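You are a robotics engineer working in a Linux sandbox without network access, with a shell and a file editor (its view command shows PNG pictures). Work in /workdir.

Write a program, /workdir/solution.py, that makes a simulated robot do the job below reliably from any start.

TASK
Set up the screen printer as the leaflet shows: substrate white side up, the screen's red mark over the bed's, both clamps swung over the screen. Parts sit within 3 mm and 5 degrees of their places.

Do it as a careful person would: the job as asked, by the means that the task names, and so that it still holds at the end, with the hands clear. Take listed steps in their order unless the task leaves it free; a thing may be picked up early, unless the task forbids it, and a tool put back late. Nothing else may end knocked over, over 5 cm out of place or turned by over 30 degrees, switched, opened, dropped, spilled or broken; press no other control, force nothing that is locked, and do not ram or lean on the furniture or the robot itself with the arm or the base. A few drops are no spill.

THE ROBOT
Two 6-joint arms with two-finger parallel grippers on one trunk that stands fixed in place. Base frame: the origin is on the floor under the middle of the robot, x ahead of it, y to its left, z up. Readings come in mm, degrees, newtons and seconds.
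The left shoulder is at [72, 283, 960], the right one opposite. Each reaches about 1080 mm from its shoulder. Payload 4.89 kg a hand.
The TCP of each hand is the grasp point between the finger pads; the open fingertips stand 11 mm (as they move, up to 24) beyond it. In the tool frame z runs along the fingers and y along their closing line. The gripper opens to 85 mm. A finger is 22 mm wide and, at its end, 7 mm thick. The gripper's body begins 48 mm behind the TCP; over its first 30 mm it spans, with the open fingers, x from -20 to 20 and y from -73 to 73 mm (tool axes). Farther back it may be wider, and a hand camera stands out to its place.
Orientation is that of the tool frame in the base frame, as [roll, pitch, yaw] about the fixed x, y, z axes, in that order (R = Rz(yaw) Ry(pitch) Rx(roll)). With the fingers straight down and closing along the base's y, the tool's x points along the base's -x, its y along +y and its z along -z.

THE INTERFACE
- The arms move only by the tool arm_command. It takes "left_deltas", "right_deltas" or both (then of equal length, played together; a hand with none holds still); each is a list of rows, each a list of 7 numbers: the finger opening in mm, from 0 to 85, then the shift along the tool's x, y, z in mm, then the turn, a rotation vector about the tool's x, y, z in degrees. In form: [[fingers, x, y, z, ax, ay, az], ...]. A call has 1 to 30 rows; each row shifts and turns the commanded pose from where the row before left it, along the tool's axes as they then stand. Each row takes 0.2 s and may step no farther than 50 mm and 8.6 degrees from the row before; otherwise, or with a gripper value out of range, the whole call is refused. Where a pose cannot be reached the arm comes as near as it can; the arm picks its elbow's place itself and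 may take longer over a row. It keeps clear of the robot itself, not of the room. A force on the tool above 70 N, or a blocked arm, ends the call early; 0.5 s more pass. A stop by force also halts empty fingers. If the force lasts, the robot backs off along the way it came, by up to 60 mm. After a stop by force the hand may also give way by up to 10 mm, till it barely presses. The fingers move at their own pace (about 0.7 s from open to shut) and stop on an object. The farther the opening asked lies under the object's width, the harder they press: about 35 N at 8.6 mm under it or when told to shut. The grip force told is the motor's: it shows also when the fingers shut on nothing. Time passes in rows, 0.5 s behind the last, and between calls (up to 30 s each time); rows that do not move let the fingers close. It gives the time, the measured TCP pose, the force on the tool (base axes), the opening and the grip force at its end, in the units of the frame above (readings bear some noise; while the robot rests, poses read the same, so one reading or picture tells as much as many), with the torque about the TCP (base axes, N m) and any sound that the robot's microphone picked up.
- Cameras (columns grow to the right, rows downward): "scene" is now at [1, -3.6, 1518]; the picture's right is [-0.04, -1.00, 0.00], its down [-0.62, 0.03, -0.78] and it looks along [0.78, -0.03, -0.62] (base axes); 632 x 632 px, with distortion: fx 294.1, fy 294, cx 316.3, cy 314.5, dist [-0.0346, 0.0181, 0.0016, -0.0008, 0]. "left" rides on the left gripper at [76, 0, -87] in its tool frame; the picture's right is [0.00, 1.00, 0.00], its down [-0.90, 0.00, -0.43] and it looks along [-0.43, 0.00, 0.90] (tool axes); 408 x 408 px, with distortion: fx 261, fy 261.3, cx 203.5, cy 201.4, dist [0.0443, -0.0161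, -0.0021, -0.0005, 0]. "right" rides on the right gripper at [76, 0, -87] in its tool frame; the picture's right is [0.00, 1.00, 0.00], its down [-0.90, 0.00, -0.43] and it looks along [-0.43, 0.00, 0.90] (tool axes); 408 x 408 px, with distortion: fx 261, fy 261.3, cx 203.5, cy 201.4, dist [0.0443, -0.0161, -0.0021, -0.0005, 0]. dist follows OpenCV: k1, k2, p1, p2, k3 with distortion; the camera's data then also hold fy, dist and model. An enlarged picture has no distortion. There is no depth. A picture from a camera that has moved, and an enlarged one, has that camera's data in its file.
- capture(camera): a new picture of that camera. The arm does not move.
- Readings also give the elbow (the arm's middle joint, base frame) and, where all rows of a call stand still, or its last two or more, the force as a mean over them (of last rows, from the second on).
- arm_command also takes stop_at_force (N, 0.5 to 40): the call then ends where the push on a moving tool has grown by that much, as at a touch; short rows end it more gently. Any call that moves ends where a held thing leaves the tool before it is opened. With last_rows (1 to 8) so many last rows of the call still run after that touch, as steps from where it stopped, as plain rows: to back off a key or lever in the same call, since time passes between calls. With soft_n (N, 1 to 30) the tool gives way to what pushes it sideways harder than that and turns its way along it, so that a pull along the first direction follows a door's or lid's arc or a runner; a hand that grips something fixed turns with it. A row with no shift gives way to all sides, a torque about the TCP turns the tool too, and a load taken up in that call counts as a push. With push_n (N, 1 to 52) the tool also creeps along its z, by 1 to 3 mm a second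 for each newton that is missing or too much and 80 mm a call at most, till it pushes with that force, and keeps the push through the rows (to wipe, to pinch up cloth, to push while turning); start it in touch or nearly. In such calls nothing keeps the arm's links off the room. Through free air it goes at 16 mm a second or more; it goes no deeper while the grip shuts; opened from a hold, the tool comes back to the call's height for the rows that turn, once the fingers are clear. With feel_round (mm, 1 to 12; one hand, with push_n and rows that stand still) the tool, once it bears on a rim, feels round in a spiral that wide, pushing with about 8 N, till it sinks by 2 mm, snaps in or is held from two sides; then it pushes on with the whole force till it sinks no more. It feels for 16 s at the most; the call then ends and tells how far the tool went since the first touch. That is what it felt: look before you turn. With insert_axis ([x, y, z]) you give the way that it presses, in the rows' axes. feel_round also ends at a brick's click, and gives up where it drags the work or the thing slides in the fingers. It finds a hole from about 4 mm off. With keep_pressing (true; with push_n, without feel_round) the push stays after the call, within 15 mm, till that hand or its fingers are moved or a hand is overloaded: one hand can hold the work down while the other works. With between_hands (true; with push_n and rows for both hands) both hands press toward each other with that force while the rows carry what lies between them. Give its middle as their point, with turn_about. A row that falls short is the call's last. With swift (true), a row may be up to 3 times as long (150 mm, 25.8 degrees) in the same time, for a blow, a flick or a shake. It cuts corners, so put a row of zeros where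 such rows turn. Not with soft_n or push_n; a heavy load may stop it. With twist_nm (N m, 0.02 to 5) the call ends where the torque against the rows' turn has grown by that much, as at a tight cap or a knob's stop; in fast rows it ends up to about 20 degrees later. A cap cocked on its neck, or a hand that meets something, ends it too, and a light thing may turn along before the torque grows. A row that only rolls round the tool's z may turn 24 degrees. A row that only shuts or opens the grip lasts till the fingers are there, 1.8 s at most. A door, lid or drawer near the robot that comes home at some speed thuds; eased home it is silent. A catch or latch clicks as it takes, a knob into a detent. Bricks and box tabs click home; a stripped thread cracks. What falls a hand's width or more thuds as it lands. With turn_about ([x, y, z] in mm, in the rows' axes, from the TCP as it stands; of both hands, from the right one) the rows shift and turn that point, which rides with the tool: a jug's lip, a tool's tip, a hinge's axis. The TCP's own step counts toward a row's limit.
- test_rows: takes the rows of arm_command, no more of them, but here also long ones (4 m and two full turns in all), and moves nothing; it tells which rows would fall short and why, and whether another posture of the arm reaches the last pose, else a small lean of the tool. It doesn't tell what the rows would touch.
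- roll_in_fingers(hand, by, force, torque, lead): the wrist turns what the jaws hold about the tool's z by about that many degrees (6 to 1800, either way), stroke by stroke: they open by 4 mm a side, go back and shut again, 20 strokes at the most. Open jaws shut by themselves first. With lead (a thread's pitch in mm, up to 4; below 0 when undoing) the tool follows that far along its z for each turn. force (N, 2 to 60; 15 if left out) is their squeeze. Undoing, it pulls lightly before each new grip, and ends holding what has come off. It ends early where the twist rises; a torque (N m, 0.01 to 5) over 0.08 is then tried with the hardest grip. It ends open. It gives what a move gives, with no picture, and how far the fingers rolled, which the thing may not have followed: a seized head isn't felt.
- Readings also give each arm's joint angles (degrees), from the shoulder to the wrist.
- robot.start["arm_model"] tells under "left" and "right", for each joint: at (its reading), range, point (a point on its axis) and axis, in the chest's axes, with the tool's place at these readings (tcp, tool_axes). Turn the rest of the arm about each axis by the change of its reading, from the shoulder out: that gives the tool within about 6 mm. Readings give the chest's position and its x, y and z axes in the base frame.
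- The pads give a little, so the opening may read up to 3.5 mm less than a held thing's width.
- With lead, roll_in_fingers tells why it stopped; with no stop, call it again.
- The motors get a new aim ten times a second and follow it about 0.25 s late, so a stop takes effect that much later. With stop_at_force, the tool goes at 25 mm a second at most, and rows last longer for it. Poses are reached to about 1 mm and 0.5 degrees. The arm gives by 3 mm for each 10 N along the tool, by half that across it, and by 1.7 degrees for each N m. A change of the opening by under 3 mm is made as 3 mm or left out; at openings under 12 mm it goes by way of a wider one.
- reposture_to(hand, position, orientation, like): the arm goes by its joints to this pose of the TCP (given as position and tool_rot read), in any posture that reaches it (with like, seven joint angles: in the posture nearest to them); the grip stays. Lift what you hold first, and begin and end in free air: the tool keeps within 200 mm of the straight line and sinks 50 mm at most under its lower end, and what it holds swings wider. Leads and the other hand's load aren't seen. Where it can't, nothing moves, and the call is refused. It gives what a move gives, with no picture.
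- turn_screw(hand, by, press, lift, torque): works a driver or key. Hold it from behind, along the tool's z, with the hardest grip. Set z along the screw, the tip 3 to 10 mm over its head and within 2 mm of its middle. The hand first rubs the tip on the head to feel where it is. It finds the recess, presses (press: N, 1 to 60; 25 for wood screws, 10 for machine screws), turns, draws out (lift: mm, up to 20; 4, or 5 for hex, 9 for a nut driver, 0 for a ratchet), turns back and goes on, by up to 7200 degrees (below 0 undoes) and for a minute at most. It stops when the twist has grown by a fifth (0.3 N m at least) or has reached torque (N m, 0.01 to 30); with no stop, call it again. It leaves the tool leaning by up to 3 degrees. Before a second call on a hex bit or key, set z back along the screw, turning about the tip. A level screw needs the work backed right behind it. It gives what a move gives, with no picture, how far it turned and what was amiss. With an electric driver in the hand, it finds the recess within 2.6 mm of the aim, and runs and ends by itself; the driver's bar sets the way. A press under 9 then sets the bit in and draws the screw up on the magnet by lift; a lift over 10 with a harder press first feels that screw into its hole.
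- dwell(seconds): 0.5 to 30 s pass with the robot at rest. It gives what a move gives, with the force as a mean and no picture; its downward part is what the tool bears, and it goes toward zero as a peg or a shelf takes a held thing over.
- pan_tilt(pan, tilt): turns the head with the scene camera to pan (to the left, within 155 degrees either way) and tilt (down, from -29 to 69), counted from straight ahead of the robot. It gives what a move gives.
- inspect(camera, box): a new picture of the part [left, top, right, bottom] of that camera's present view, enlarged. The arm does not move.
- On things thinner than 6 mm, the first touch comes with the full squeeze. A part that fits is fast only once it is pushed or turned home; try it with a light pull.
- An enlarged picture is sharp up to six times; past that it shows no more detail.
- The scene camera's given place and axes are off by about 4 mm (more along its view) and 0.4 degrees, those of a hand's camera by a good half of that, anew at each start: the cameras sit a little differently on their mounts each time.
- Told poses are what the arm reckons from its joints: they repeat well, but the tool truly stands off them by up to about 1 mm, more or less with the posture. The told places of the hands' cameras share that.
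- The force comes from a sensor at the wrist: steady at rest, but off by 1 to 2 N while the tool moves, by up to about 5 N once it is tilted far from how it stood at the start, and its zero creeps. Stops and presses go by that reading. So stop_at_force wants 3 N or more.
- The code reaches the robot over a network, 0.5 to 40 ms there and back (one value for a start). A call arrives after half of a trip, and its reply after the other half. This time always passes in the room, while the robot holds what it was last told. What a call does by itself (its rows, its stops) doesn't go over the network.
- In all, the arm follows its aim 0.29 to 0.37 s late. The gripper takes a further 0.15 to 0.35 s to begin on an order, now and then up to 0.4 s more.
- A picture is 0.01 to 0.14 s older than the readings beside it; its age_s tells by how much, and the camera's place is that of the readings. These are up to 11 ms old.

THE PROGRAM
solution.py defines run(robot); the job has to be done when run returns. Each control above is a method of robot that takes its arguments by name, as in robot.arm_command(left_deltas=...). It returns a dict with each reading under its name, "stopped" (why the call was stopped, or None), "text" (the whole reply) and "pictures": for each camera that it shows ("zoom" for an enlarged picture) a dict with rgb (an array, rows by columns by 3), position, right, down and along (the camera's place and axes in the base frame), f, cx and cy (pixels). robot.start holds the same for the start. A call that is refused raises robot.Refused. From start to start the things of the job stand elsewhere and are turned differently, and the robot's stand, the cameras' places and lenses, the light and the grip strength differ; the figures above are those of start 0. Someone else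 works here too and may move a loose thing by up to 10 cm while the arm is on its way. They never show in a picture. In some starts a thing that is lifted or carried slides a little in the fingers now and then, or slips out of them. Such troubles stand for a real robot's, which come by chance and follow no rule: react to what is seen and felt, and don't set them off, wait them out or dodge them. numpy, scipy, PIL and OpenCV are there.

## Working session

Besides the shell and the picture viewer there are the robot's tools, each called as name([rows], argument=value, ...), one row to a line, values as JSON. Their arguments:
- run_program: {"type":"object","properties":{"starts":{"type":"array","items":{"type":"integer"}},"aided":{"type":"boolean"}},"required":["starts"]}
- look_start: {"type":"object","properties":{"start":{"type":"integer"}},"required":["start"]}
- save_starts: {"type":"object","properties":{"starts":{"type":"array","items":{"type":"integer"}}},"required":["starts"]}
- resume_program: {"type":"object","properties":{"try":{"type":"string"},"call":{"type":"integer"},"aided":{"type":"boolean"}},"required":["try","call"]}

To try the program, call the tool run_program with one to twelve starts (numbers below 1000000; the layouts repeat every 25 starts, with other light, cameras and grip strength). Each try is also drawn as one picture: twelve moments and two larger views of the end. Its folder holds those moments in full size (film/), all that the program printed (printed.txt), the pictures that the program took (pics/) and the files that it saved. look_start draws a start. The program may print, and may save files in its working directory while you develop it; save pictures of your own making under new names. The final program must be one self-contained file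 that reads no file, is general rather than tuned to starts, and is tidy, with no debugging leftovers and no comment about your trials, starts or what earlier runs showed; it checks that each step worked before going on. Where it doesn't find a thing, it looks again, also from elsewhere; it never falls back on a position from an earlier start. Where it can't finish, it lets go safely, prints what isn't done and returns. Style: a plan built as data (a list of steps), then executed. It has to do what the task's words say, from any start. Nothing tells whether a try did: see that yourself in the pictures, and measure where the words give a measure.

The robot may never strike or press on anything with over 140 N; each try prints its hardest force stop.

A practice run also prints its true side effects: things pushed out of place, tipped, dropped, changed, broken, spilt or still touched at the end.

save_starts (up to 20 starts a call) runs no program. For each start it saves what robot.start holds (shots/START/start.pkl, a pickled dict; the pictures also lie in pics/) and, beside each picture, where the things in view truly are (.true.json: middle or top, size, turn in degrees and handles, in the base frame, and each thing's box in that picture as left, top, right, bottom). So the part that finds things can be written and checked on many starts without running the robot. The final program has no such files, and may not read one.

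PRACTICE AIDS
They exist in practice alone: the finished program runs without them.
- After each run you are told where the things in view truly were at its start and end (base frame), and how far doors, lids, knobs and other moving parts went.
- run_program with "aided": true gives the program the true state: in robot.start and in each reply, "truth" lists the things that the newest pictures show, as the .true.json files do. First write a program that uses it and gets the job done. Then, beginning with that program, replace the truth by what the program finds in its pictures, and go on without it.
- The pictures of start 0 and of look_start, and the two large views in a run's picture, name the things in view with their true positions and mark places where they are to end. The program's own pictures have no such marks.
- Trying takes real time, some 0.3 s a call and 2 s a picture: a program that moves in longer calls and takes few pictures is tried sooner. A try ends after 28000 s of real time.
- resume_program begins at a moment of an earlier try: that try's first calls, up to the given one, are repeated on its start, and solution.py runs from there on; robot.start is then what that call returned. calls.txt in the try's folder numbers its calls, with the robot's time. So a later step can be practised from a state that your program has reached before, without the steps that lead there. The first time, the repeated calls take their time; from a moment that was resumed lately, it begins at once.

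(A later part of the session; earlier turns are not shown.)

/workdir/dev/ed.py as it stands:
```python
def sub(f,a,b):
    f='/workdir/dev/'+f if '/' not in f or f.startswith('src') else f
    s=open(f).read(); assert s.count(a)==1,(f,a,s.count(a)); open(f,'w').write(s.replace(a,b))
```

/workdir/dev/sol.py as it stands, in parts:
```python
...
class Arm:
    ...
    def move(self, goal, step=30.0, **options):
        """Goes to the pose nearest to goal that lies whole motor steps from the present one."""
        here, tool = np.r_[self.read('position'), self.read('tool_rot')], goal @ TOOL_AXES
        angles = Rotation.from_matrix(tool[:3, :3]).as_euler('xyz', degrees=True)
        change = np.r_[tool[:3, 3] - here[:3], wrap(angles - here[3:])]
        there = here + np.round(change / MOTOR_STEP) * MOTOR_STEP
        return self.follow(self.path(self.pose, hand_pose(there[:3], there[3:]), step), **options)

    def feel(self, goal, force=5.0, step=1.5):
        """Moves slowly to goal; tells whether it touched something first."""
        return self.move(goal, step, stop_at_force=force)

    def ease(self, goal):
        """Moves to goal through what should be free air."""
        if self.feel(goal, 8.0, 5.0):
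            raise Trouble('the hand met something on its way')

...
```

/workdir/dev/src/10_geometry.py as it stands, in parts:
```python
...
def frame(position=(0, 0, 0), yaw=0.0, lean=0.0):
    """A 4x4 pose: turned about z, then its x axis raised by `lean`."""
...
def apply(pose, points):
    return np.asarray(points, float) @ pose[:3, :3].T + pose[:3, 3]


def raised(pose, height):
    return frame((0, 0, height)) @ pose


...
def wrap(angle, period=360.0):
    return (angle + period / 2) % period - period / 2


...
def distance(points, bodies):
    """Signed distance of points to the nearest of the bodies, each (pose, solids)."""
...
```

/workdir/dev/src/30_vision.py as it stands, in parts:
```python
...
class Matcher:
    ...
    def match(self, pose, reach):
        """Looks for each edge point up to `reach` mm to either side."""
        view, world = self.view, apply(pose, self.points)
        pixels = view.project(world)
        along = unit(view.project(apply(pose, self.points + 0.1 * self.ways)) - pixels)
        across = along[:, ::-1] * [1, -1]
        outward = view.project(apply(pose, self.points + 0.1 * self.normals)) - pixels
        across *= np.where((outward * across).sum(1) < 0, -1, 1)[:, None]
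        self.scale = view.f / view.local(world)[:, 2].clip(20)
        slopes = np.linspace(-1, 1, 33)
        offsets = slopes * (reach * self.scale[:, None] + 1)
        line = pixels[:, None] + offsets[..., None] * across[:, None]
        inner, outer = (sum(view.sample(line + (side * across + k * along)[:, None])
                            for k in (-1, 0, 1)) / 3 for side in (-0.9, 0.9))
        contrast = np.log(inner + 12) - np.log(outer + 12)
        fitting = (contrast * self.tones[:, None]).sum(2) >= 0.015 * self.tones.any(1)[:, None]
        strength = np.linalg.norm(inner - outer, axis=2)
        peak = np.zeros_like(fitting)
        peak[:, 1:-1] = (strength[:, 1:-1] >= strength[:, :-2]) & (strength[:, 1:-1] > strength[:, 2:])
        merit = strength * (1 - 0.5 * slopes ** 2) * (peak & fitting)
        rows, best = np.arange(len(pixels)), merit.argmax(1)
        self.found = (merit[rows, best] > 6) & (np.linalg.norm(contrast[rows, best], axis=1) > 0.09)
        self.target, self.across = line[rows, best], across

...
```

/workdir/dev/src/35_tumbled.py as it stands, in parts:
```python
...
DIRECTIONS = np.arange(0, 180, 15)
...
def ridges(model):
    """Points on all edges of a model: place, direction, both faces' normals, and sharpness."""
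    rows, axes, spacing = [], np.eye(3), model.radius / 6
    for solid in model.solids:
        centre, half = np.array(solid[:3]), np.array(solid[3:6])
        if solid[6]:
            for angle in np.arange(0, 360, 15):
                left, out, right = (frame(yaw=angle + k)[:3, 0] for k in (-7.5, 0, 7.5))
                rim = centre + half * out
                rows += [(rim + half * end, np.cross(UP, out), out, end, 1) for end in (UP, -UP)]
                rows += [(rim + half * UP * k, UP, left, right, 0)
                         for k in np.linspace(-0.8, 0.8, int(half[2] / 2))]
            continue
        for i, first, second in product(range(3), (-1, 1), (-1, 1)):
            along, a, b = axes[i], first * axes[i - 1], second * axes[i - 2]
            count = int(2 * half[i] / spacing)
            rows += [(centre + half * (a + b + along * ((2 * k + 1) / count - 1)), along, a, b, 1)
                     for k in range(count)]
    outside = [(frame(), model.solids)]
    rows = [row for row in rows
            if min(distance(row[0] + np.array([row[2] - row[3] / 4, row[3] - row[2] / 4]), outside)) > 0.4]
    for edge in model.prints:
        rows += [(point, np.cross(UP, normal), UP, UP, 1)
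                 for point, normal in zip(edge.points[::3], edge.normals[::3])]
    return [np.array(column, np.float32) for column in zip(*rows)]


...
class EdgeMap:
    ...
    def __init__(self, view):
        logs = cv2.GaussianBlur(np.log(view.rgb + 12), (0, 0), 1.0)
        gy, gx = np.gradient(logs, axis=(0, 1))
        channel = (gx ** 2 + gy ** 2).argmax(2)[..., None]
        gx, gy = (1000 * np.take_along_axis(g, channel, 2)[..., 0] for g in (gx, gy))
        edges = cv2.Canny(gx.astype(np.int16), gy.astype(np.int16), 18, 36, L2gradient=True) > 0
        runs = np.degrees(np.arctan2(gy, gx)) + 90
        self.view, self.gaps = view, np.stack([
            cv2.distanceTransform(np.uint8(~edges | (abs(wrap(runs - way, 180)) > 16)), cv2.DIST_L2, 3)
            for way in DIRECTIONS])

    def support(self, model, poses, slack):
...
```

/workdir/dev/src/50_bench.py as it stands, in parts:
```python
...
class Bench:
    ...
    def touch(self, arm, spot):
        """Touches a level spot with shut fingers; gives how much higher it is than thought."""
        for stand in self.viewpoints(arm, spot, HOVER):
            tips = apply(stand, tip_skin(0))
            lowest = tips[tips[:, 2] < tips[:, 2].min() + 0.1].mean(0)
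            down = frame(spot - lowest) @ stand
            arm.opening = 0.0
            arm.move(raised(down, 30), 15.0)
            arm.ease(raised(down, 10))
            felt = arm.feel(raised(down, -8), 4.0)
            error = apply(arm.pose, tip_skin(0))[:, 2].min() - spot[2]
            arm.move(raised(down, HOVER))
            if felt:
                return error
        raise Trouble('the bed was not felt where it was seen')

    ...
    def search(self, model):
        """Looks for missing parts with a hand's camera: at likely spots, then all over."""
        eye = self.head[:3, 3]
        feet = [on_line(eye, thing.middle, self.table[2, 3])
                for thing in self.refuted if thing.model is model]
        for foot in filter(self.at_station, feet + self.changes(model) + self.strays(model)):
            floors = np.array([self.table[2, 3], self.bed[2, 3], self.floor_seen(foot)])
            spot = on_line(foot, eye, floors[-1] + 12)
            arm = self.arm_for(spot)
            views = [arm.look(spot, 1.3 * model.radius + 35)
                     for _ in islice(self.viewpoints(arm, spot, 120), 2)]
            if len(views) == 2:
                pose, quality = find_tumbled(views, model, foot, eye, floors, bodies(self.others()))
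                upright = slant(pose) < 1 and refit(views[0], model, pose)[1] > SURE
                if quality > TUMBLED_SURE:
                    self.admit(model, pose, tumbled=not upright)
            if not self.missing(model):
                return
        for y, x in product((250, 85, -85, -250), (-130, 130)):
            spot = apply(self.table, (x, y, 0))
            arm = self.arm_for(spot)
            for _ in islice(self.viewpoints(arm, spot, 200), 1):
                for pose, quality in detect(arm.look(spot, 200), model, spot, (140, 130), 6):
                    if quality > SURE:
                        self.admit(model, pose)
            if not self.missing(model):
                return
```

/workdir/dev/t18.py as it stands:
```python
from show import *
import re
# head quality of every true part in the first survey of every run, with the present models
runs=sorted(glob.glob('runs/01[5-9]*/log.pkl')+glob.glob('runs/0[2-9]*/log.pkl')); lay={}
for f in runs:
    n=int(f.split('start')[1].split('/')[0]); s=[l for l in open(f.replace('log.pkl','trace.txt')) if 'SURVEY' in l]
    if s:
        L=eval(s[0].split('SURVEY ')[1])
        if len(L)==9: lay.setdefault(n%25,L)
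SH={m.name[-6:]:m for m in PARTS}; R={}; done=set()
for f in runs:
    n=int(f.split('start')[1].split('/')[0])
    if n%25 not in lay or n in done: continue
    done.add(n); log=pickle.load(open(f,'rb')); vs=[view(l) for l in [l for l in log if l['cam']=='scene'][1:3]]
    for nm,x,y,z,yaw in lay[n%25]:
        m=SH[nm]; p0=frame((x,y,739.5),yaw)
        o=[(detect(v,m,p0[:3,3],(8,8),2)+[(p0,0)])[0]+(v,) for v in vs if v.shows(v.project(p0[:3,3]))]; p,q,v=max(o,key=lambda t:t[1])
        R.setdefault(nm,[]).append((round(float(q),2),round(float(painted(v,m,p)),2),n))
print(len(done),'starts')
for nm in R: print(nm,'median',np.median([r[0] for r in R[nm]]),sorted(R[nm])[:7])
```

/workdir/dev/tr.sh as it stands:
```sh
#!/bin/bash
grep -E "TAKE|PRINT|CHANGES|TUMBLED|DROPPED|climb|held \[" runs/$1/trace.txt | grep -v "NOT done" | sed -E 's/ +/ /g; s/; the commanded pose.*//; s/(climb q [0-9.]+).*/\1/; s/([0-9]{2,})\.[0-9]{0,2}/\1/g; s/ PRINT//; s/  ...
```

```bash
cd /workdir/dev && python3 - <<'EOF'
from ed import sub
sub('src/30_vision.py', """        peak = np.zeros_like(fitting)
        peak[:, 1:-1] = (strength[:, 1:-1] >= strength[:, :-2]) & (strength[:, 1:-1] > strength[:, 2:])
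""", """        rising = np.diff(strength) >= 0
        peak = np.pad(rising[:, :-1] & ~rising[:, 1:], ((0, 0), (1, 1)))
""")
sub('src/35_tumbled.py', """    outside = [(frame(), model.solids)]
    rows = [row for row in rows
            if min(distance(row[0] + np.array([row[2] - row[3] / 4, row[3] - row[2] / 4]), outside)) > 0.4]
""", """    body = [(frame(), model.solids)]
    rows = [(point, along, a, b, sharp) for point, along, a, b, sharp in rows
            if distance([point + a - b / 4, point + b - a / 4], body).min() > 0.4]
""")
sub('src/35_tumbled.py', """        self.view, self.gaps = view, np.stack([
            cv2.distanceTransform(np.uint8(~edges | (abs(wrap(runs - way, 180)) > 16)), cv2.DIST_L2, 3)
            for way in DIRECTIONS])
""", """        blanks = (np.uint8(~edges | (abs(wrap(runs - way, 180)) > 16)) for way in DIRECTIONS)
        self.gaps = np.stack([cv2.distanceTransform(blank, cv2.DIST_L2, 3) for blank in blanks])
        self.view = view
""")
EOF
./build.sh dev/h.py dev/drop.py; cd ..; python3 dev/t18.py | cut -c1-90; python3 dev/t13.py 020_start51 2>&1 | tail -5
```

```text
29 starts
spacer median 0.98 [(0.77, 1.0, 0), (0.77, 1.0, 53), (0.78, 1.0, 57), (0.78, 1.0, 57), (0.
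te pot median 1.0 [(0.94, 1.0, 1), (0.94, 1.0, 59), (0.98, 1.0, 51), (1.0, 1.0, 0), (1.0, 
ueegee median 0.96 [(0.82, 1.0, 51), (0.83, 1.0, 54), (0.85, 1.0, 56), (0.86, 1.0, 35), (0
screen median 0.95 [(0.79, 1.0, 51), (0.79, 1.0, 59), (0.82, 1.0, 11), (0.83, 1.0, 57), (0
m nest median 0.92 [(0.8, 1.0, 54), (0.81, 1.0, 36), (0.82, 1.0, 4), (0.82, 1.0, 31), (0.8
strate median 0.89 [(0.66, 1.0, 58), (0.7, 1.0, 36), (0.73, 1.0, 32), (0.76, 1.0, 52), (0.
020_start51 [26, 27] vacuum nest old 0.88 new 0.87 floors [ 0. 16.  0.] mid [ 714.  -338.7  779.3] d [-0.3 -0.2  0. ] up [100.  -1.   1.] low 0.0 t4
020_start51 [54, 55] spacer old 0.85 new 0.85 floors [ 0. 16. 16.] mid [ 787.8 -140.8  763.6] d [0.2 0.2 0. ] up [100.  -0.   0.] low 16.0 t4
020_start51 [63, 64] spacer old 0.87 new 0.87 floors [ 0. 16.  0.] mid [718.5 110.2 747.6] d [ 0. -0. -0.] up [100.  -0.   0.] low 0.0 t3
020_start51 [91, 92] spacer old 0.86 new 0.85 floors [ 0. 16.  0.] mid [ 660.9 -132.5  747.6] d [0.1 0.  0. ] up [100.  -0.  -0.] low 0.0 t4
020_start51 [112, 113] spacer old 0.85 new 0.86 floors [ 0. 16.  0.] mid [713.7 -63.4 747.6] d [-0.   0.2 -0. ] up [100.   0.   0.] low 0.0 t4
```

run_program(starts=[58,61,75,77,80,84])

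```text
start 58: the program ran to its end; ended at 1914 s after 889 calls; force stops 0; side effects: none; picture: runs/021_start58/film.png
truly, at the start (base frame, mm): vacuum nest middle [693.0, -133.0, 746.0], turned 48.0 degrees; blank substrate middle [911.0, -150.0, 745.0], turned -95.0 degrees; spacer middle [685.0, 98.0, 751.0], turned 97.0 degrees; spacer middle [637.0, 229.0, 751.0], turned 50.0 degrees; spacer middle [658.0, -14.0, 751.0], turned 55.0 degrees; spacer middle [943.0, 26.0, 751.0], turned -98.0 degrees; printing screen middle [758.0, 267.0, 747.0], turned 68.0 degrees; squeegee middle [630.0, 63.0, 756.0], turned -119.0 degrees; paste pot middle [761.0, -231.0, 758.0], turned 24.0 degrees; red probe middle [649.0, -334.0, 749.0], turned 0.0 degrees; red probe middle [649.0, -376.0, 749.0], turned 0.0 degrees; red probe middle [649.0, -418.0, 749.0], turned 0.0 degrees; left swing clamp middle [776.0, 142.0, 803.0], turned to 0.0 degrees (shut 0.0, open 90.0); red probe middle [649.0, -460.0, 749.0], turned 0.0 degrees; right swing clamp middle [776.0, -42.0, 803.0], turned to 0.0 degrees (shut 0.0, open 90.0); thumb nut middle [660.0, -522.0, 747.0], turned -90.0 degrees
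truly, at the end (base frame, mm): vacuum nest middle [785.0, 50.0, 762.0], turned 90.0 degrees; spacer middle [839.0, -13.0, 767.0], turned -14.0 degrees; spacer middle [839.0, 112.0, 767.0], turned 33.0 degrees; spacer middle [730.0, -12.0, 767.0], turned 72.0 degrees; spacer middle [731.0, 112.0, 767.0], turned -46.0 degrees; printing screen middle [785.0, 49.0, 785.0], turned -90.0 degrees; squeegee middle [879.0, 69.0, 772.0], turned -90.0 degrees; paste pot middle [873.0, -42.0, 774.0], turned 28.0 degrees; thumb nut middle [660.0, -522.0, 747.0], turned -90.0 degrees; red probe middle [649.0, -460.0, 749.0], turned 0.0 degrees; red probe middle [649.0, -418.0, 749.0], turned 0.0 degrees; needle guard middle [660.0, -610.0, 753.0], turned -90.0 degrees; red probe middle [649.0, -376.0, 749.0], turned 0.0 degrees
truly, parts that move: left swing clamp turns from 0 (shut) to 90 (open) degrees: 0 at the start, 0 to 90 on the way, 90 at the end; right swing clamp turns from 0 (shut) to 90 (open) degrees: 0 at the start, 0 to 90 on the way, 90 at the end
nest in the bed's frame: (test drop)
substrate in the nest: (test drop)
spacer on pin 1: (test drop)
spacer on pin 1: the spacer is not where it was
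spacer on pin 2: (test drop)
spacer on pin 3: (test drop)
spacer on pin 4: (test drop)
spacer on pin 4: no spacer is to be seen
spacer on pin 4: no spacer is to be seen
spacer on pin 4: no spacer is to be seen
spacer on pin 4: no spacer is to be seen
spacer on pin 4: no spacer is to be seen
spacer on pin 4: no spacer is to be seen
spacer on pin 4: no spacer is to be seen
screen on the pins: (test drop)
squeegee in its slot: (test drop)
paste pot in its ring: (test drop)
sim 1914s cpu 399s pics 326

start 61: the program ran to its end; ended at 1585 s after 755 calls; force stops 0; side effects: print paste on the floor; picture: runs/021_start61/film.png
truly, at the start (base frame, mm): vacuum nest middle [777.0, -307.0, 746.0], turned 119.0 degrees; blank substrate middle [940.0, -273.0, 745.0], turned -81.0 degrees; spacer middle [758.0, 245.0, 751.0], turned -173.0 degrees; spacer middle [690.0, 47.0, 751.0], turned -1.0 degrees; spacer middle [744.0, -13.0, 751.0], turned -32.0 degrees; spacer middle [740.0, 202.0, 751.0], turned 60.0 degrees; printing screen middle [865.0, 170.0, 747.0], turned -83.0 degrees; squeegee middle [665.0, -234.0, 756.0], turned 117.0 degrees; paste pot middle [697.0, -139.0, 758.0], turned -25.0 degrees; red probe middle [699.0, -434.0, 749.0], turned 0.0 degrees; right swing clamp middle [826.0, -142.0, 803.0], turned to 0.0 degrees (shut 0.0, open 90.0); red probe middle [699.0, -476.0, 749.0], turned 0.0 degrees; red probe middle [699.0, -518.0, 749.0], turned 0.0 degrees; left swing clamp middle [826.0, 42.0, 803.0], turned to 0.0 degrees (shut 0.0, open 90.0); red probe middle [699.0, -560.0, 749.0], turned 0.0 degrees; probe board middle [880.0, -481.0, 751.0], turned 0.0 degrees
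truly, at the end (base frame, mm): spacer middle [781.0, 12.0, 767.0], turned -159.0 degrees; spacer middle [889.0, -112.0, 767.0], turned -24.0 degrees; spacer middle [781.0, -112.0, 767.0], turned 126.0 degrees; spacer middle [889.0, 12.0, 767.0], turned 44.0 degrees; printing screen middle [835.0, -50.0, 785.0], turned -90.0 degrees; squeegee middle [929.0, -31.0, 772.0], turned 90.0 degrees; paste pot middle [35.0, -554.0, 19.0], turned 29.0 degrees
truly, parts that move: right swing clamp turns from 0 (shut) to 90 (open) degrees: 0 at the start, 0 to 89.9 on the way, 89.9 at the end; left swing clamp turns from 0 (shut) to 90 (open) degrees: 0 at the start, 0 to 90 on the way, 90 at the end
nest in the bed's frame: (test drop)
spacer on pin 1: (test drop)
spacer on pin 4: (test drop)
spacer on pin 4: the spacer is not where it was
screen on the pins: (test drop)
paste pot in its ring: (test drop)
paste pot in its ring: no paste pot is to be seen
paste pot in its ring: no paste pot is to be seen
paste pot in its ring: no paste pot is to be seen
paste pot in its ring: no paste pot is to be seen
paste pot in its ring: no paste pot is to be seen
paste pot in its ring: no paste pot is to be seen
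paste pot in its ring: no paste pot is to be seen
paste pot in its ring: no paste pot is to be seen
paste pot in its ring: no paste pot is to be seen
paste pot in its ring: no paste pot is to be seen
paste pot in its ring: no paste pot is to be seen
NOT done: paste pot in its ring
sim 1585s cpu 303s pics 290

start 75: the program ran to its end; ended at 1506 s after 678 calls; force stops 0; side effects: none; picture: runs/021_start75/film.png
truly, at the start (base frame, mm): vacuum nest middle [725.0, -324.0, 746.0], turned -125.0 degrees; blank substrate middle [733.0, -184.0, 745.0], turned -20.0 degrees; spacer middle [1021.0, 265.0, 751.0], turned -161.0 degrees; spacer middle [701.0, -29.0, 751.0], turned -52.0 degrees; spacer middle [691.0, 85.0, 751.0], turned 61.0 degrees; spacer middle [644.0, 147.0, 751.0], turned -52.0 degrees; printing screen middle [857.0, 167.0, 747.0], turned 15.0 degrees; squeegee middle [650.0, -50.0, 756.0], turned -90.0 degrees; paste pot middle [667.0, -240.0, 758.0], turned -86.0 degrees; left swing clamp middle [826.0, 42.0, 803.0], turned to 0.0 degrees (shut 0.0, open 90.0); red probe middle [699.0, -434.0, 749.0], turned 0.0 degrees; red probe middle [699.0, -476.0, 749.0], turned 0.0 degrees; right swing clamp middle [826.0, -142.0, 803.0], turned to 0.0 degrees (shut 0.0, open 90.0); red probe middle [699.0, -518.0, 749.0], turned 0.0 degrees; red probe middle [699.0, -560.0, 749.0], turned 0.0 degrees
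truly, at the end (base frame, mm): spacer middle [781.0, -112.0, 767.0], turned -64.0 degrees; spacer middle [781.0, 12.0, 767.0], turned -12.0 degrees; spacer middle [889.0, -112.0, 767.0], turned 47.0 degrees; spacer middle [889.0, 12.0, 767.0], turned -67.0 degrees; printing screen middle [835.0, -50.0, 785.0], turned -90.0 degrees; squeegee middle [929.0, -30.0, 772.0], turned -91.0 degrees; paste pot middle [924.0, -142.0, 774.0], turned -86.0 degrees
truly, parts that move: left swing clamp turns from 0 (shut) to 90 (open) degrees: 0 at the start, 0 to 89.9 on the way, 89.9 at the end; right swing clamp turns from 0 (shut) to 90 (open) degrees: 0 at the start, 0 to 90 on the way, 90 at the end
printer found: the bed was not felt where it was seen
printer found: the bed was not felt where it was seen
spacer on pin 2: (test drop)
spacer on pin 2: there is no clear way for the arm
spacer on pin 3: (test drop)
spacer on pin 4: (test drop)
squeegee in its slot: (test drop)
sim 1506s cpu 195s pics 191

start 77: the program ran to its end; ended at 1172 s after 559 calls; force stops 0; side effects: none; picture: runs/021_start77/film.png
truly, at the start (base frame, mm): vacuum nest middle [871.0, -242.0, 746.0], turned -87.0 degrees; blank substrate middle [632.0, -60.0, 745.0], turned -57.0 degrees; spacer middle [712.0, 236.0, 751.0], turned -30.0 degrees; spacer middle [777.0, 231.0, 751.0], turned 38.0 degrees; spacer middle [655.0, 137.0, 751.0], turned 0.0 degrees; spacer middle [943.0, -1.0, 751.0], turned 42.0 degrees; printing screen middle [964.0, 235.0, 747.0], turned -86.0 degrees; squeegee middle [651.0, 32.0, 756.0], turned -157.0 degrees; paste pot middle [647.0, -209.0, 758.0], turned 166.0 degrees; left swing clamp middle [776.0, 92.0, 803.0], turned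 to 0.0 degrees (shut 0.0, open 90.0); right swing clamp middle [776.0, -92.0, 803.0], turned to 0.0 degrees (shut 0.0, open 90.0); red probe middle [649.0, -384.0, 749.0], turned 0.0 degrees; red probe middle [649.0, -426.0, 749.0], turned 0.0 degrees; red probe middle [649.0, -468.0, 749.0], turned 0.0 degrees
truly, at the end (base frame, mm): spacer middle [839.0, -63.0, 767.0], turned -54.0 degrees; spacer middle [731.0, 61.0, 767.0], turned -114.0 degrees; spacer middle [839.0, 62.0, 767.0], turned -13.0 degrees; printing screen middle [785.0, -1.0, 785.0], turned -90.0 degrees; squeegee middle [879.0, 20.0, 772.0], turned 90.0 degrees; paste pot middle [872.0, -92.0, 774.0], turned 166.0 degrees; red probe middle [649.0, -510.0, 749.0], turned 0.0 degrees; red probe middle [649.0, -468.0, 749.0], turned 0.0 degrees; thumb nut middle [660.0, -572.0, 747.0], turned -90.0 degrees; red probe middle [649.0, -426.0, 749.0], turned 0.0 degrees; red probe middle [649.0, -384.0, 749.0], turned 0.0 degrees; needle guard middle [660.0, -660.0, 753.0], turned -90.0 degrees
truly, parts that move: left swing clamp turns from 0 (shut) to 90 (open) degrees: 0 at the start, 0 to 89.7 on the way, 89.7 at the end; right swing clamp turns from 0 (shut) to 90 (open) degrees: 0 at the start, 0 to 90 on the way, 90 at the end
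substrate in the nest: (test drop)
spacer on pin 1: (test drop)
spacer on pin 1: the spacer is not where it was
spacer on pin 2: (test drop)
spacer on pin 3: (test drop)
spacer on pin 4: stopped in row 6 (left hand): the held thing left the tool; the commanded pose is now the measured one
screen on the pins: (test drop)
squeegee in its slot: stopped in row 6 (left hand): the held thing left the tool; the commanded pose is now the measured one
sim 1172s cpu 174s pics 177

start 80: the program ran to its end; ended at 975 s after 487 calls; force stops 0; side effects: none; picture: runs/021_start80/film.png
truly, at the start (base frame, mm): vacuum nest middle [970.0, -267.0, 746.0], turned -135.0 degrees; blank substrate middle [649.0, -123.0, 745.0], turned -143.0 degrees; spacer middle [674.0, -49.0, 751.0], turned -17.0 degrees; spacer middle [765.0, 170.0, 751.0], turned 24.0 degrees; spacer middle [716.0, 177.0, 751.0], turned 119.0 degrees; spacer middle [612.0, 147.0, 751.0], turned 18.0 degrees; printing screen middle [877.0, 223.0, 747.0], turned -71.0 degrees; squeegee middle [616.0, -239.0, 756.0], turned 121.0 degrees; paste pot middle [814.0, -161.0, 758.0], turned 13.0 degrees; red probe middle [649.0, -384.0, 749.0], turned 0.0 degrees; red probe middle [649.0, -426.0, 749.0], turned 0.0 degrees; left swing clamp middle [776.0, 92.0, 803.0], turned to 0.0 degrees (shut 0.0, open 90.0); red probe middle [649.0, -468.0, 749.0], turned 0.0 degrees; red probe middle [649.0, -510.0, 749.0], turned 0.0 degrees; right swing clamp middle [776.0, -92.0, 803.0], turned to 0.0 degrees (shut 0.0, open 90.0); thumb nut middle [660.0, -572.0, 747.0], turned -90.0 degrees
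truly, at the end (base frame, mm): spacer middle [731.0, 62.0, 767.0], turned -45.0 degrees; spacer middle [838.0, 62.0, 767.0], turned 122.0 degrees; spacer middle [839.0, -62.0, 767.0], turned 15.0 degrees; printing screen middle [784.0, 0.0, 785.0], turned -90.0 degrees; squeegee middle [879.0, 20.0, 772.0], turned 90.0 degrees; paste pot middle [873.0, -92.0, 774.0], turned -21.0 degrees; red probe middle [649.0, -510.0, 749.0], turned 0.0 degrees; red probe middle [649.0, -468.0, 749.0], turned 0.0 degrees; thumb nut middle [660.0, -572.0, 747.0], turned -90.0 degrees; red probe middle [649.0, -426.0, 749.0], turned 0.0 degrees; red probe middle [649.0, -384.0, 749.0], turned 0.0 degrees; needle guard middle [660.0, -660.0, 753.0], turned -90.0 degrees
truly, parts that move: left swing clamp turns from 0 (shut) to 90 (open) degrees: 0 at the start, 0 to 90 on the way, 90 at the end; right swing clamp turns from 0 (shut) to 90 (open) degrees: 0 at the start, 0 to 89.7 on the way, 89.7 at the end
nest in the bed's frame: (test drop)
substrate in the nest: (test drop)
spacer on pin 1: (test drop)
spacer on pin 1: stopped in row 7 (left hand): the held thing left the tool; the commanded pose is now the measured one
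spacer on pin 2: (test drop)
spacer on pin 3: (test drop)
spacer on pin 4: (test drop)
screen on the pins: (test drop)
screen on the pins: stopped in row 5 (left hand): the held thing left the tool; the commanded pose is now the measured one
sim 975s cpu 179s pics 153

start 84: the program ran to its end; ended at 902 s after 461 calls; force stops 0; side effects: none; picture: runs/021_start84/film.png
truly, at the start (base frame, mm): vacuum nest middle [745.0, -317.0, 746.0], turned -44.0 degrees; blank substrate middle [648.0, -228.0, 745.0], turned -110.0 degrees; spacer middle [617.0, 40.0, 751.0], turned 139.0 degrees; spacer middle [624.0, -43.0, 751.0], turned 4.0 degrees; spacer middle [616.0, -3.0, 751.0], turned 161.0 degrees; spacer middle [702.0, 187.0, 751.0], turned -12.0 degrees; printing screen middle [869.0, 188.0, 747.0], turned 85.0 degrees; squeegee middle [595.0, -298.0, 756.0], turned 23.0 degrees; paste pot middle [929.0, -280.0, 758.0], turned -39.0 degrees; left swing clamp middle [726.0, 42.0, 803.0], turned to 0.0 degrees (shut 0.0, open 90.0); red probe middle [599.0, -434.0, 749.0], turned 0.0 degrees; red probe middle [599.0, -476.0, 749.0], turned 0.0 degrees; red probe middle [599.0, -518.0, 749.0], turned 0.0 degrees; red probe middle [599.0, -560.0, 749.0], turned 0.0 degrees; right swing clamp middle [726.0, -142.0, 803.0], turned to 0.0 degrees (shut 0.0, open 90.0); probe board middle [780.0, -481.0, 751.0], turned 0.0 degrees
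truly, at the end (base frame, mm): spacer middle [789.0, -113.0, 767.0], turned 120.0 degrees; spacer middle [680.0, -112.0, 767.0], turned -16.0 degrees; spacer middle [681.0, 11.0, 767.0], turned -120.0 degrees; spacer middle [789.0, 12.0, 767.0], turned 39.0 degrees; printing screen middle [734.0, -50.0, 785.0], turned -90.0 degrees; squeegee middle [829.0, -30.0, 772.0], turned 90.0 degrees; paste pot middle [823.0, -142.0, 774.0], turned -39.0 degrees; red probe middle [599.0, -518.0, 749.0], turned 0.0 degrees; red probe middle [599.0, -560.0, 749.0], turned 0.0 degrees; red probe middle [599.0, -476.0, 749.0], turned 0.0 degrees; red probe middle [599.0, -434.0, 749.0], turned 0.0 degrees; thumb nut middle [610.0, -622.0, 747.0], turned -90.0 degrees; needle guard middle [610.0, -710.0, 753.0], turned -90.0 degrees
truly, parts that move: left swing clamp turns from 0 (shut) to 90 (open) degrees: 0 at the start, 0 to 89.9 on the way, 89.9 at the end; right swing clamp turns from 0 (shut) to 90 (open) degrees: 0 at the start, 0 to 89.8 on the way, 89.8 at the end
nest in the bed's frame: (test drop)
substrate in the nest: (test drop)
spacer on pin 1: (test drop)
spacer on pin 3: (test drop)
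spacer on pin 4: (test drop)
screen on the pins: (test drop)
squeegee in its slot: (test drop)
sim 902s cpu 124s pics 143
```

```bash
cd /workdir && sed -E 's/ +/ /g' runs/021_start75/trace.txt | awk '/done: printer found/{exit} {print}' | grep -vE " pic " | cut -c1-170 | head -75
```

```text
[4s 0c] cmd 3 l 12 [400.3, 519.2, 1080.1] [180.0, 0.0, 180.0] F [0.1, -0.5, 0.2] op 85.3 0.1 
[7s 0c] cmd 4 r 10 [400.0, -520.1, 1080.6] [179.9, 0.0, 180.0] F [0.0, 0.3, 0.4] op 85.3 0.1 
[14s 3c] cmd 6 l 20 [819.4, -43.8, 885.2] [-179.9, 4.9, 148.8] F [-0.4, 0.6, 0.1] op 85.3 0.0 
[19s 4c] cmd 8 l 15 [820.1, -44.0, 887.3] [-175.2, 0.1, -121.8] F [-0.4, 0.0, -0.6] op 85.3 0.0 
[27s 5c] cmd 10 l 29 [820.1, -44.1, 887.4] [174.6, 0.1, 58.7] F [-0.2, 0.1, -0.8] op 85.3 0.1 
[32s 7c] cmd 12 l 15 [782.9, -50.0, 862.7] [179.9, 0.0, 147.1] F [0.4, 0.1, 0.1] op 85.3 0.0 
[34s 7c] cmd 13 l 5 [782.7, -49.3, 812.8] [179.9, -0.2, 147.1] F [-0.4, -0.1, 0.6] op 0.0 19.3 
[36s 7c] cmd 14 l 6 {'stop_at_force': 8.0} [782.4, -49.1, 793.3] [179.9, -0.2, 147.1] F [0.3, -0.6, 0.1] op 0.0 19.6 
[39s 7c] cmd 15 l 14 {'stop_at_force': 4.0} [783.3, -49.2, 779.9] [179.9, -0.2, 147.1] F [-0.4, -0.3, 1.3] op 0.0 19.6 stopped in row 12 (left hand): TOUCH 
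[40s 7c] cmd 16 l 5 [783.4, -49.3, 886.9] [179.9, -0.2, 147.1] F [-0.1, -0.2, 0.3] op 0.0 19.7 
[40s 7c] touch -2.4595485933654118
[40s 7c] CAL left [-74.05 -1.46 84.31 113.3 112.94 25.42] bed [835.11 -49.63 755.42 0.07 0.06 -0.05]
[45s 7c] cmd 17 l 19 [399.6, 519.5, 1079.2] [-179.9, 0.1, -180.0] F [0.9, -0.6, -1.0] op 0.0 19.2 
[49s 7c] cmd 18 r 18 [828.5, -50.5, 885.1] [-179.7, -0.2, -154.2] F [0.0, -0.3, 0.1] op 85.3 0.0 
[54s 9c] cmd 20 r 14 [829.9, -50.3, 887.1] [-179.9, 0.0, -64.5] F [0.3, -0.2, 0.2] op 85.3 0.0 
[62s 10c] cmd 22 r 27 [829.6, -50.1, 887.1] [179.8, 0.0, 115.6] F [0.3, -0.2, 0.0] op 85.3 0.0 
[67s 12c] cmd 24 r 15 [782.8, -50.6, 867.5] [179.8, -0.1, -153.0] F [0.4, -0.2, 0.1] op 85.3 0.1 
[69s 12c] cmd 25 r 5 [782.8, -50.3, 817.5] [179.8, -0.3, -153.0] F [0.1, -0.3, 0.2] op 0.0 21.1 
[70s 12c] cmd 26 r 6 {'stop_at_force': 8.0} [782.5, -50.6, 797.9] [180.0, 0.1, -153.0] F [0.1, 0.3, 0.1] op 0.0 21.1 
[74s 12c] cmd 27 r 14 {'stop_at_force': 4.0} [782.9, -50.6, 779.4] [180.0, 0.1, -153.0] F [0.1, -0.1, 0.9] op 0.0 21.6 
[76s 12c] cmd 28 r 5 [782.4, -51.2, 892.0] [180.0, 0.2, -153.0] F [-0.1, -0.3, -0.3] op 0.0 20.6 
[79s 12c] cmd 29 r 14 [782.1, -50.2, 869.1] [-179.8, 0.1, -62.8] F [0.2, -0.7, 0.2] op 85.3 0.1 
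[81s 12c] cmd 30 r 5 [783.5, -50.3, 816.7] [-180.0, 0.2, -62.8] F [0.4, -0.5, 0.5] op 0.0 20.0 
[82s 12c] cmd 31 r 5 {'stop_at_force': 8.0} [782.4, -50.4, 798.0] [-180.0, 0.2, -62.8] F [0.3, -0.4, 0.5] op 0.0 20.2 
[86s 12c] cmd 32 r 14 {'stop_at_force': 4.0} [782.8, -50.3, 779.2] [-180.0, 0.1, -62.8] F [-0.1, -0.2, 3.3] op 0.0 20.0 
[87s 12c] cmd 33 r 5 [782.4, -50.5, 891.3] [-180.0, 0.1, -62.8] F [0.0, -0.1, -0.1] op 0.0 20.5 
[94s 12c] cmd 34 r 27 [782.1, -50.2, 867.2] [180.0, 0.1, 116.9] F [0.4, 0.0, 0.6] op 85.3 0.1 
[96s 12c] cmd 35 r 5 [783.5, -50.3, 817.6] [179.7, -0.1, 116.9] F [-0.1, 0.0, 0.4] op 0.0 19.0 
[98s 12c] cmd 36 r 6 {'stop_at_force': 8.0} [782.7, -50.1, 797.5] [-179.7, 0.1, 116.9] F [0.0, -0.1, 0.6] op 0.0 19.0 
[101s 12c] cmd 37 r 14 {'stop_at_force': 4.0} [782.8, -50.3, 779.5] [179.6, -0.2, 116.9] F [0.1, 0.1, 1.0] op 0.0 18.8 
[103s 12c] cmd 38 r 5 [782.7, -49.7, 891.8] [-179.7, 0.0, 116.9] F [0.3, -0.4, 0.1] op 0.0 18.9 
[108s 12c] cmd 39 r 21 [782.5, -49.8, 868.3] [-180.0, -0.1, -108.0] F [0.4, -0.2, 0.6] op 85.0 0.0 
[109s 12c] cmd 40 r 5 [782.7, -50.7, 816.9] [179.9, -0.1, -108.0] F [0.4, -0.1, 0.5] op 0.0 20.6 
[111s 12c] cmd 41 r 5 {'stop_at_force': 8.0} [782.6, -50.9, 798.1] [179.9, -0.1, -108.0] F [0.2, 0.0, 0.6] op 0.0 20.2 
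[114s 12c] cmd 42 r 14 {'stop_at_force': 4.0} [782.7, -50.9, 779.1] [-180.0, -0.1, -108.0] F [0.1, -0.1, 2.5] op 0.0 20.3 
[116s 12c] cmd 43 r 5 [782.8, -50.9, 891.5] [-180.0, -0.1, -108.0] F [0.0, -0.2, -0.3] op 0.0 20.5 
[119s 12c] cmd 44 r 14 [782.4, -50.6, 867.9] [-179.9, 0.0, 162.1] F [0.0, -0.5, 0.3] op 85.3 0.1 
[121s 12c] cmd 45 r 5 [782.9, -50.5, 818.0] [-179.8, -0.1, 162.2] F [0.2, 0.1, 0.7] op 0.0 20.5 
[123s 12c] cmd 46 r 6 {'stop_at_force': 8.0} [782.7, -50.4, 796.8] [-179.8, -0.1, 162.2] F [0.1, -0.5, 0.6] op 0.0 20.6 
[126s 12c] cmd 47 r 13 {'stop_at_force': 4.0} [782.8, -50.5, 780.2] [-179.8, -0.1, 162.2] F [0.4, -0.3, 0.5] op 0.0 20.3 
[128s 12c] cmd 48 r 5 [782.4, -50.5, 892.5] [-179.9, 0.1, 162.2] F [0.1, -0.7, 0.0] op 0.0 20.5 
[134s 12c] cmd 49 r 27 [782.7, -51.1, 869.0] [-179.8, -0.2, -17.9] F [0.2, -0.1, 0.6] op 85.3 0.0 
[136s 12c] cmd 50 r 5 [782.7, -50.1, 817.0] [-179.9, 0.2, -17.9] F [0.3, -0.1, 0.6] op 0.0 21.2 
[137s 12c] cmd 51 r 6 {'stop_at_force': 8.0} [782.8, -50.2, 796.6] [-179.9, 0.3, -17.9] F [0.1, -0.1, 0.8] op 0.0 21.1 
[141s 12c] cmd 52 r 13 {'stop_at_force': 4.0} [782.3, -50.0, 779.9] [-179.8, -0.2, -17.9] F [0.3, -0.1, 0.7] op 0.0 21.1 
[142s 12c] cmd 53 r 5 [781.8, -49.3, 893.0] [-179.8, -0.2, -17.9] F [0.2, -0.2, 0.1] op 0.0 20.6 
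[149s 12c] cmd 54 r 30 [781.8, -49.6, 874.7] [-179.9, 0.1, 134.4] F [0.0, 0.0, 0.4] op 85.0 0.1 
[152s 12c] cmd 55 r 10 [782.0, -49.9, 869.3] [180.0, -0.2, 72.4] F [0.1, -0.3, 0.2] op 85.0 0.2 
[153s 12c] cmd 56 r 5 [783.5, -50.8, 817.3] [179.9, 0.0, 71.9] F [0.4, -0.2, 0.7] op 0.0 19.6 
[155s 12c] cmd 57 r 6 {'stop_at_force': 8.0} [782.3, -50.9, 797.2] [179.9, 0.0, 71.9] F [0.5, -0.2, 0.7] op 0.0 19.0 
[158s 12c] cmd 58 r 14 {'stop_at_force': 4.0} [782.5, -51.1, 779.2] [179.9, 0.0, 71.9] F [0.6, -0.4, 0.8] op 0.0 19.3 
[160s 12c] cmd 59 r 5 [782.3, -50.2, 893.0] [179.9, 0.0, 71.9] F [0.3, -0.1, 0.0] op 0.0 18.9 
[160s 12c] PRINT printer found: the bed was not felt where it was seen
[162s 12c] cmd 60 r 2 [782.2, -50.2, 893.0] [179.9, 0.0, 71.9] F [0.4, -0.2, -0.1] op 7.9 0.1 
[163s 12c] cmd 61 r 2 [782.2, -50.2, 893.0] [179.9, 0.0, 71.9] F [0.4, -0.1, 0.2] op 7.9 0.0 
[167s 12c] cmd 62 r 20 [397.7, -519.1, 1079.7] [-179.9, 0.2, 179.7] F [0.6, -0.2, 0.3] op 7.9 0.1 
[175s 15c] cmd 66 l 20 [821.8, -44.3, 882.5] [-180.0, 5.0, 148.7] F [-0.3, 0.0, -0.2] op 85.3 0.1 
[181s 17c] cmd 68 l 15 [822.7, -44.8, 884.0] [-175.1, -0.1, -121.5] F [-0.5, 0.0, -0.1] op 85.3 0.1 
[188s 18c] cmd 70 l 29 [822.8, -45.0, 884.2] [175.0, -0.2, 58.7] F [-0.5, -0.2, -0.4] op 85.3 0.1 
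[194s 19c] cmd 72 l 15 [783.6, -49.2, 861.1] [-179.9, 0.0, 147.1] F [-0.5, -0.4, 0.3] op 85.3 0.0 
[195s 19c] cmd 73 l 5 [783.8, -49.3, 811.8] [-179.9, -0.2, 147.0] F [-0.6, -0.2, 0.2] op 0.0 21.5 
[197s 19c] cmd 74 l 6 {'stop_at_force': 8.0} [782.7, -49.3, 790.8] [-179.9, -0.2, 147.0] F [-0.7, -0.9, 0.7] op 0.0 21.2 
[200s 19c] cmd 75 l 14 {'stop_at_force': 4.0} [782.6, -49.4, 779.6] [-179.9, -0.2, 147.0] F [-0.2, -0.4, 0.9] op 0.0 20.7 stopped in row 11 (left hand): TOUCH 
[201s 19c] cmd 76 l 5 [782.5, -49.6, 886.1] [-179.9, 0.0, 147.0] F [-0.4, 0.1, -0.4] op 0.0 20.9 
[201s 19c] touch -1.1230310368275696
[201s 20c] CAL left [-74.32 -1.78 83.9 113.36 112.92 25.61] bed [835.28 -49.7 755.11 0.06 0.07 -0.1 ]
[206s 20c] cmd 77 l 19 [399.4, 520.1, 1079.0] [180.0, 0.1, -179.9] F [0.0, -1.2, 0.2] op 0.0 20.7 
[210s 20c] cmd 78 r 18 [832.5, -50.0, 885.2] [179.9, 0.2, -154.7] F [0.5, -0.3, 0.2] op 85.3 0.0 
[215s 21c] cmd 80 r 14 [832.4, -50.6, 885.4] [179.9, 0.1, -64.0] F [0.6, 0.0, 0.4] op 85.3 0.1 
[222s 22c] cmd 82 r 27 [832.2, -50.5, 885.3] [-179.7, 0.1, 115.4] F [0.4, 0.1, 0.1] op 85.3 0.0 
[227s 23c] cmd 84 r 15 [783.2, -50.8, 867.5] [179.9, 0.2, -152.8] F [0.8, 0.2, 0.2] op 85.3 0.0 
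[229s 23c] cmd 85 r 5 [782.1, -49.8, 815.8] [-179.9, 0.5, -152.8] F [0.4, -0.3, 0.5] op 0.0 21.4 
[230s 23c] cmd 86 r 5 {'stop_at_force': 8.0} [782.6, -49.6, 797.0] [179.9, 0.1, -152.8] F [0.6, 0.2, 0.5] op 0.0 21.1 
[234s 23c] cmd 87 r 14 {'stop_at_force': 4.0} [782.8, -50.8, 779.1] [179.9, 0.0, -152.8] F [0.4, 0.0, 1.5] op 0.0 21.3 
[235s 23c] cmd 88 r 5 [783.1, -49.7, 891.4] [-179.9, -0.4, -152.8] F [0.3, -0.5, -0.2] op 0.0 21.4 
```

```bash
cd /workdir && dev/tr.sh 021_start58 | awk '/done: spacer on pin 3/{p=1} /done: spacer on pin 4/{exit} p' | cut -c1-120 | head -24;  dev/tr.sh 021_start58 | awk '/done: spacer on pin 3/{p=1} /done: spacer on pin 4/{exit} p' | cut -c1-120 | grep -E "TUMBLED spacer q 0.[6-9]|TAKE" | tail -12; dev/tr.sh 021_start75 | grep -B5 -A4 "no clear way"
```

```text
[786s 188c] done: spacer on pin 3
[790s 199c] TAKE spacer left w 16 30 cost 17 from [738 42 787 0 -0. -6.1 ] to [725 -8.94 787 -0.08 0.1 -29 ]
[819s 199c] DROPPED at [738 43 838 0.2 0 -5.9]
[819s 199c] spacer on pin 4: (test drop)
[835s 201c] CHANGES spacer []
[842s 206c] TUMBLED spacer q 0.27 [ 894 -148 749] up [ 0.95 0 -0.32] pics [116, 117]
[855s 212c] TUMBLED spacer q 0.42 [843 -86 760] up [ 0.87 0 0.49] pics [118, 119]
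[869s 217c] TUMBLED spacer q 0.41 [895 -66 784 ] up [ 0.99 0 -0.15] pics [120, 121]
[905s 219c] spacer on pin 4: no spacer is to be seen
[920s 220c] CHANGES spacer []
[928s 225c] TUMBLED spacer q 0.28 [ 894 -149 749] up [ 0.96 0 -0.29] pics [135, 136]
[939s 233c] TUMBLED spacer q 0.40 [841 -91 768] up [ 0.87 0 0.5 ] pics [137, 138]
[955s 239c] TUMBLED spacer q 0.41 [895 -67 785] up [ 0.99 0 -0.14] pics [139, 140]
[992s 240c] spacer on pin 4: no spacer is to be seen
[1006s 241c] CHANGES spacer []
[1014s 247c] TUMBLED spacer q 0.28 [ 894 -148 749] up [ 0.95 0 -0.3 ] pics [154, 155]
[1027s 253c] TUMBLED spacer q 0.41 [843 -88 764 ] up [0.87 0 0.48] pics [156, 157]
[1041s 260c] TUMBLED spacer q 0.41 [895 -65 783] up [ 0.99 0 -0.15] pics [158, 159]
[1078s 261c] spacer on pin 4: no spacer is to be seen
[1093s 263c] CHANGES spacer []
[1101s 269c] TUMBLED spacer q 0.27 [ 894 -148 749] up [0.95 0 0.31] pics [173, 174]
[1114s 276c] TUMBLED spacer q 0.40 [844 -88 763] up [ 0.87 0 0.49] pics [175, 176]
[1151s 277c] spacer on pin 4: no spacer is to be seen
[1166s 278c] CHANGES spacer []
[790s 199c] TAKE spacer left w 16 30 cost 17 from [738 42 787 0 -0. -6.1 ] to [725 -8.94 787 -0.08 0.1 -29 ]
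[1420s 337c] TUMBLED spacer q 0.93 [744 42 766] up [0. 0 1.] pics [245, 246]
[1420s 346c] TAKE spacer right w 16 30 cost 17 from [738 42 787 0 -0. -4.79] to [724 -11 787 0.01 0.1 -0.42]
[629s 86c] climb q 0.81
[633s 87c] climb q 0.92
[670s 88c] CHANGES spacer [[ 901 -291 739 ]
[678s 94c] TUMBLED spacer q 0.87 [ 895 -290 746] up [ 1. 0 0.] pics [64, 65]
[678s 94c] TAKE spacer right w 16 30 cost 0.6 TUMBLED from [ 895 -308 762 0 62 -90] to [730 121 768 0 -28 30 ]
[678s 94c] spacer on pin 2: there is no clear way for the arm
[711s 96c] CHANGES spacer [[ 901 -291 739 ]
[719s 102c] TUMBLED spacer q 0.88 [ 894 -290 747] up [ 1. 0 0.04] pics [71, 72]
[719s 102c] TAKE spacer right w 16 30 cost 1.3 TUMBLED from [ 895 -304 769 0 -33 94] to [ 785 -308 764 0 54 -60 ]
[727s 102c] climb q 0.93
```

```bash
cd /workdir/dev && python3 - <<'EOF'
from ed import sub
sub('src/50_bench.py', """            arm.move(raised(down, 30), 15.0)
            arm.ease(raised(down, 10))
            felt = arm.feel(raised(down, -8), 4.0)
""", """            arm.move(raised(down, 35), 15.0)
            arm.ease(raised(down, 20))
            felt = arm.feel(raised(down, -22), 4.0)
""")
sub('src/50_bench.py', """        for y, x in product((250, 85, -85, -250), (-130, 130)):
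            spot = apply(self.table, (x, y, 0))
            arm""", """        grid = [(x, y, 0) for y, x in product((250, 85, -85, -250), (-130, 130))]
        for spot in (self.bed[:3, 3], *apply(self.table, grid)):
            arm""")
EOF
./build.sh dev/h.py; grep -h "touch " ../runs/0[12]*/trace.txt | awk '{printf "%.1f\n",$NF}' | sort -n | awk '{a[NR]=$1} END{print NR, a[1],a[2],a[3],a[4],a[int(NR/2)],a[NR-3],a[NR-2],a[NR-1],a[NR]}'; grep -E "touch |CAL" ../runs/021_start75/trace.txt | cut -c1-150;  grep -h "CAL" ../runs/02*/trace.txt | sed -E 's/.*CAL //; s/ +/ /g; s/\[ /[/g' | awk '{print $1,$2,$3,$4,$11}' | tr '\n' ';'
```

```text
118 -6.6 -5.7 -4.9 -4.8 -0.4 3.9 4.0 4.2 5.0
[40s 7c] touch -2.4595485933654118
[40s 7c] CAL left [-74.05  -1.46  84.31 113.3  112.94  25.42] bed [835.11 -49.63 755.42   0.07   0.06  -0.05]
[201s 19c] touch -1.1230310368275696
[201s 20c] CAL left [-74.32  -1.78  83.9  113.36 112.92  25.61] bed [835.28 -49.7  755.11   0.06   0.07  -0.1 ]
[362s 31c] touch -0.5249866063969648
[362s 31c] CAL left [-74.29  -1.48  84.19 113.19 112.97  25.51] bed [835.24 -49.57 755.58  -0.06   0.04   0.03]
[409s 35c] touch -6.6462972044230355
[409s 35c] CAL right [-74.74  -1.6   80.01 113.3  113.17  25.53] bed [834.67 -50.07 754.81   0.02   0.11   0.16]
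left [-74.59 -0.07 87.79 -100.03;right [-76.55 -0.98 85.13 755.51;left [-78.11 1.44 85.14 49.35;right [-76.65 1.6 86.95 756.3;left [-73.67 0.61 81.82 755.89;right [-76.05 -0.3 83.17 755.88;left [-76.19 0.28 88.24 755.32;right [-73.16 -2.14 86.58 755.06;left [-76.15 1.31 82.27 755.25;right [-76.57 1.04 88.7 49.77;left [-75.5 3.61 86.44 755.43;right [-75.62 0.51 90.57 754.63;left [-76.24 1.58 81.91 50.14;right [-77.04 0.88 88.53 755.31;left [-76.43 2.5 85.36 -50.72;right [-76.11 2.88 83.59 755.65;left [-74.05 -1.46 84.31 755.42;left [-74.32 -1.78 83.9 755.11;left [-74.29 -1.48 84.19 755.58;right [-74.74 -1.6 80.01 754.81;left [-77.35 0.14 86.09 755.27;right [-75.72 0.05 89.81 756.14;left [-77.39 1.13 87.64 755.41;right [-76.62 -0.17 88.18 754.91;left [-76.38 1.03 82.28 755.3;right [-74.39 1.82 84.94 755.45;
```

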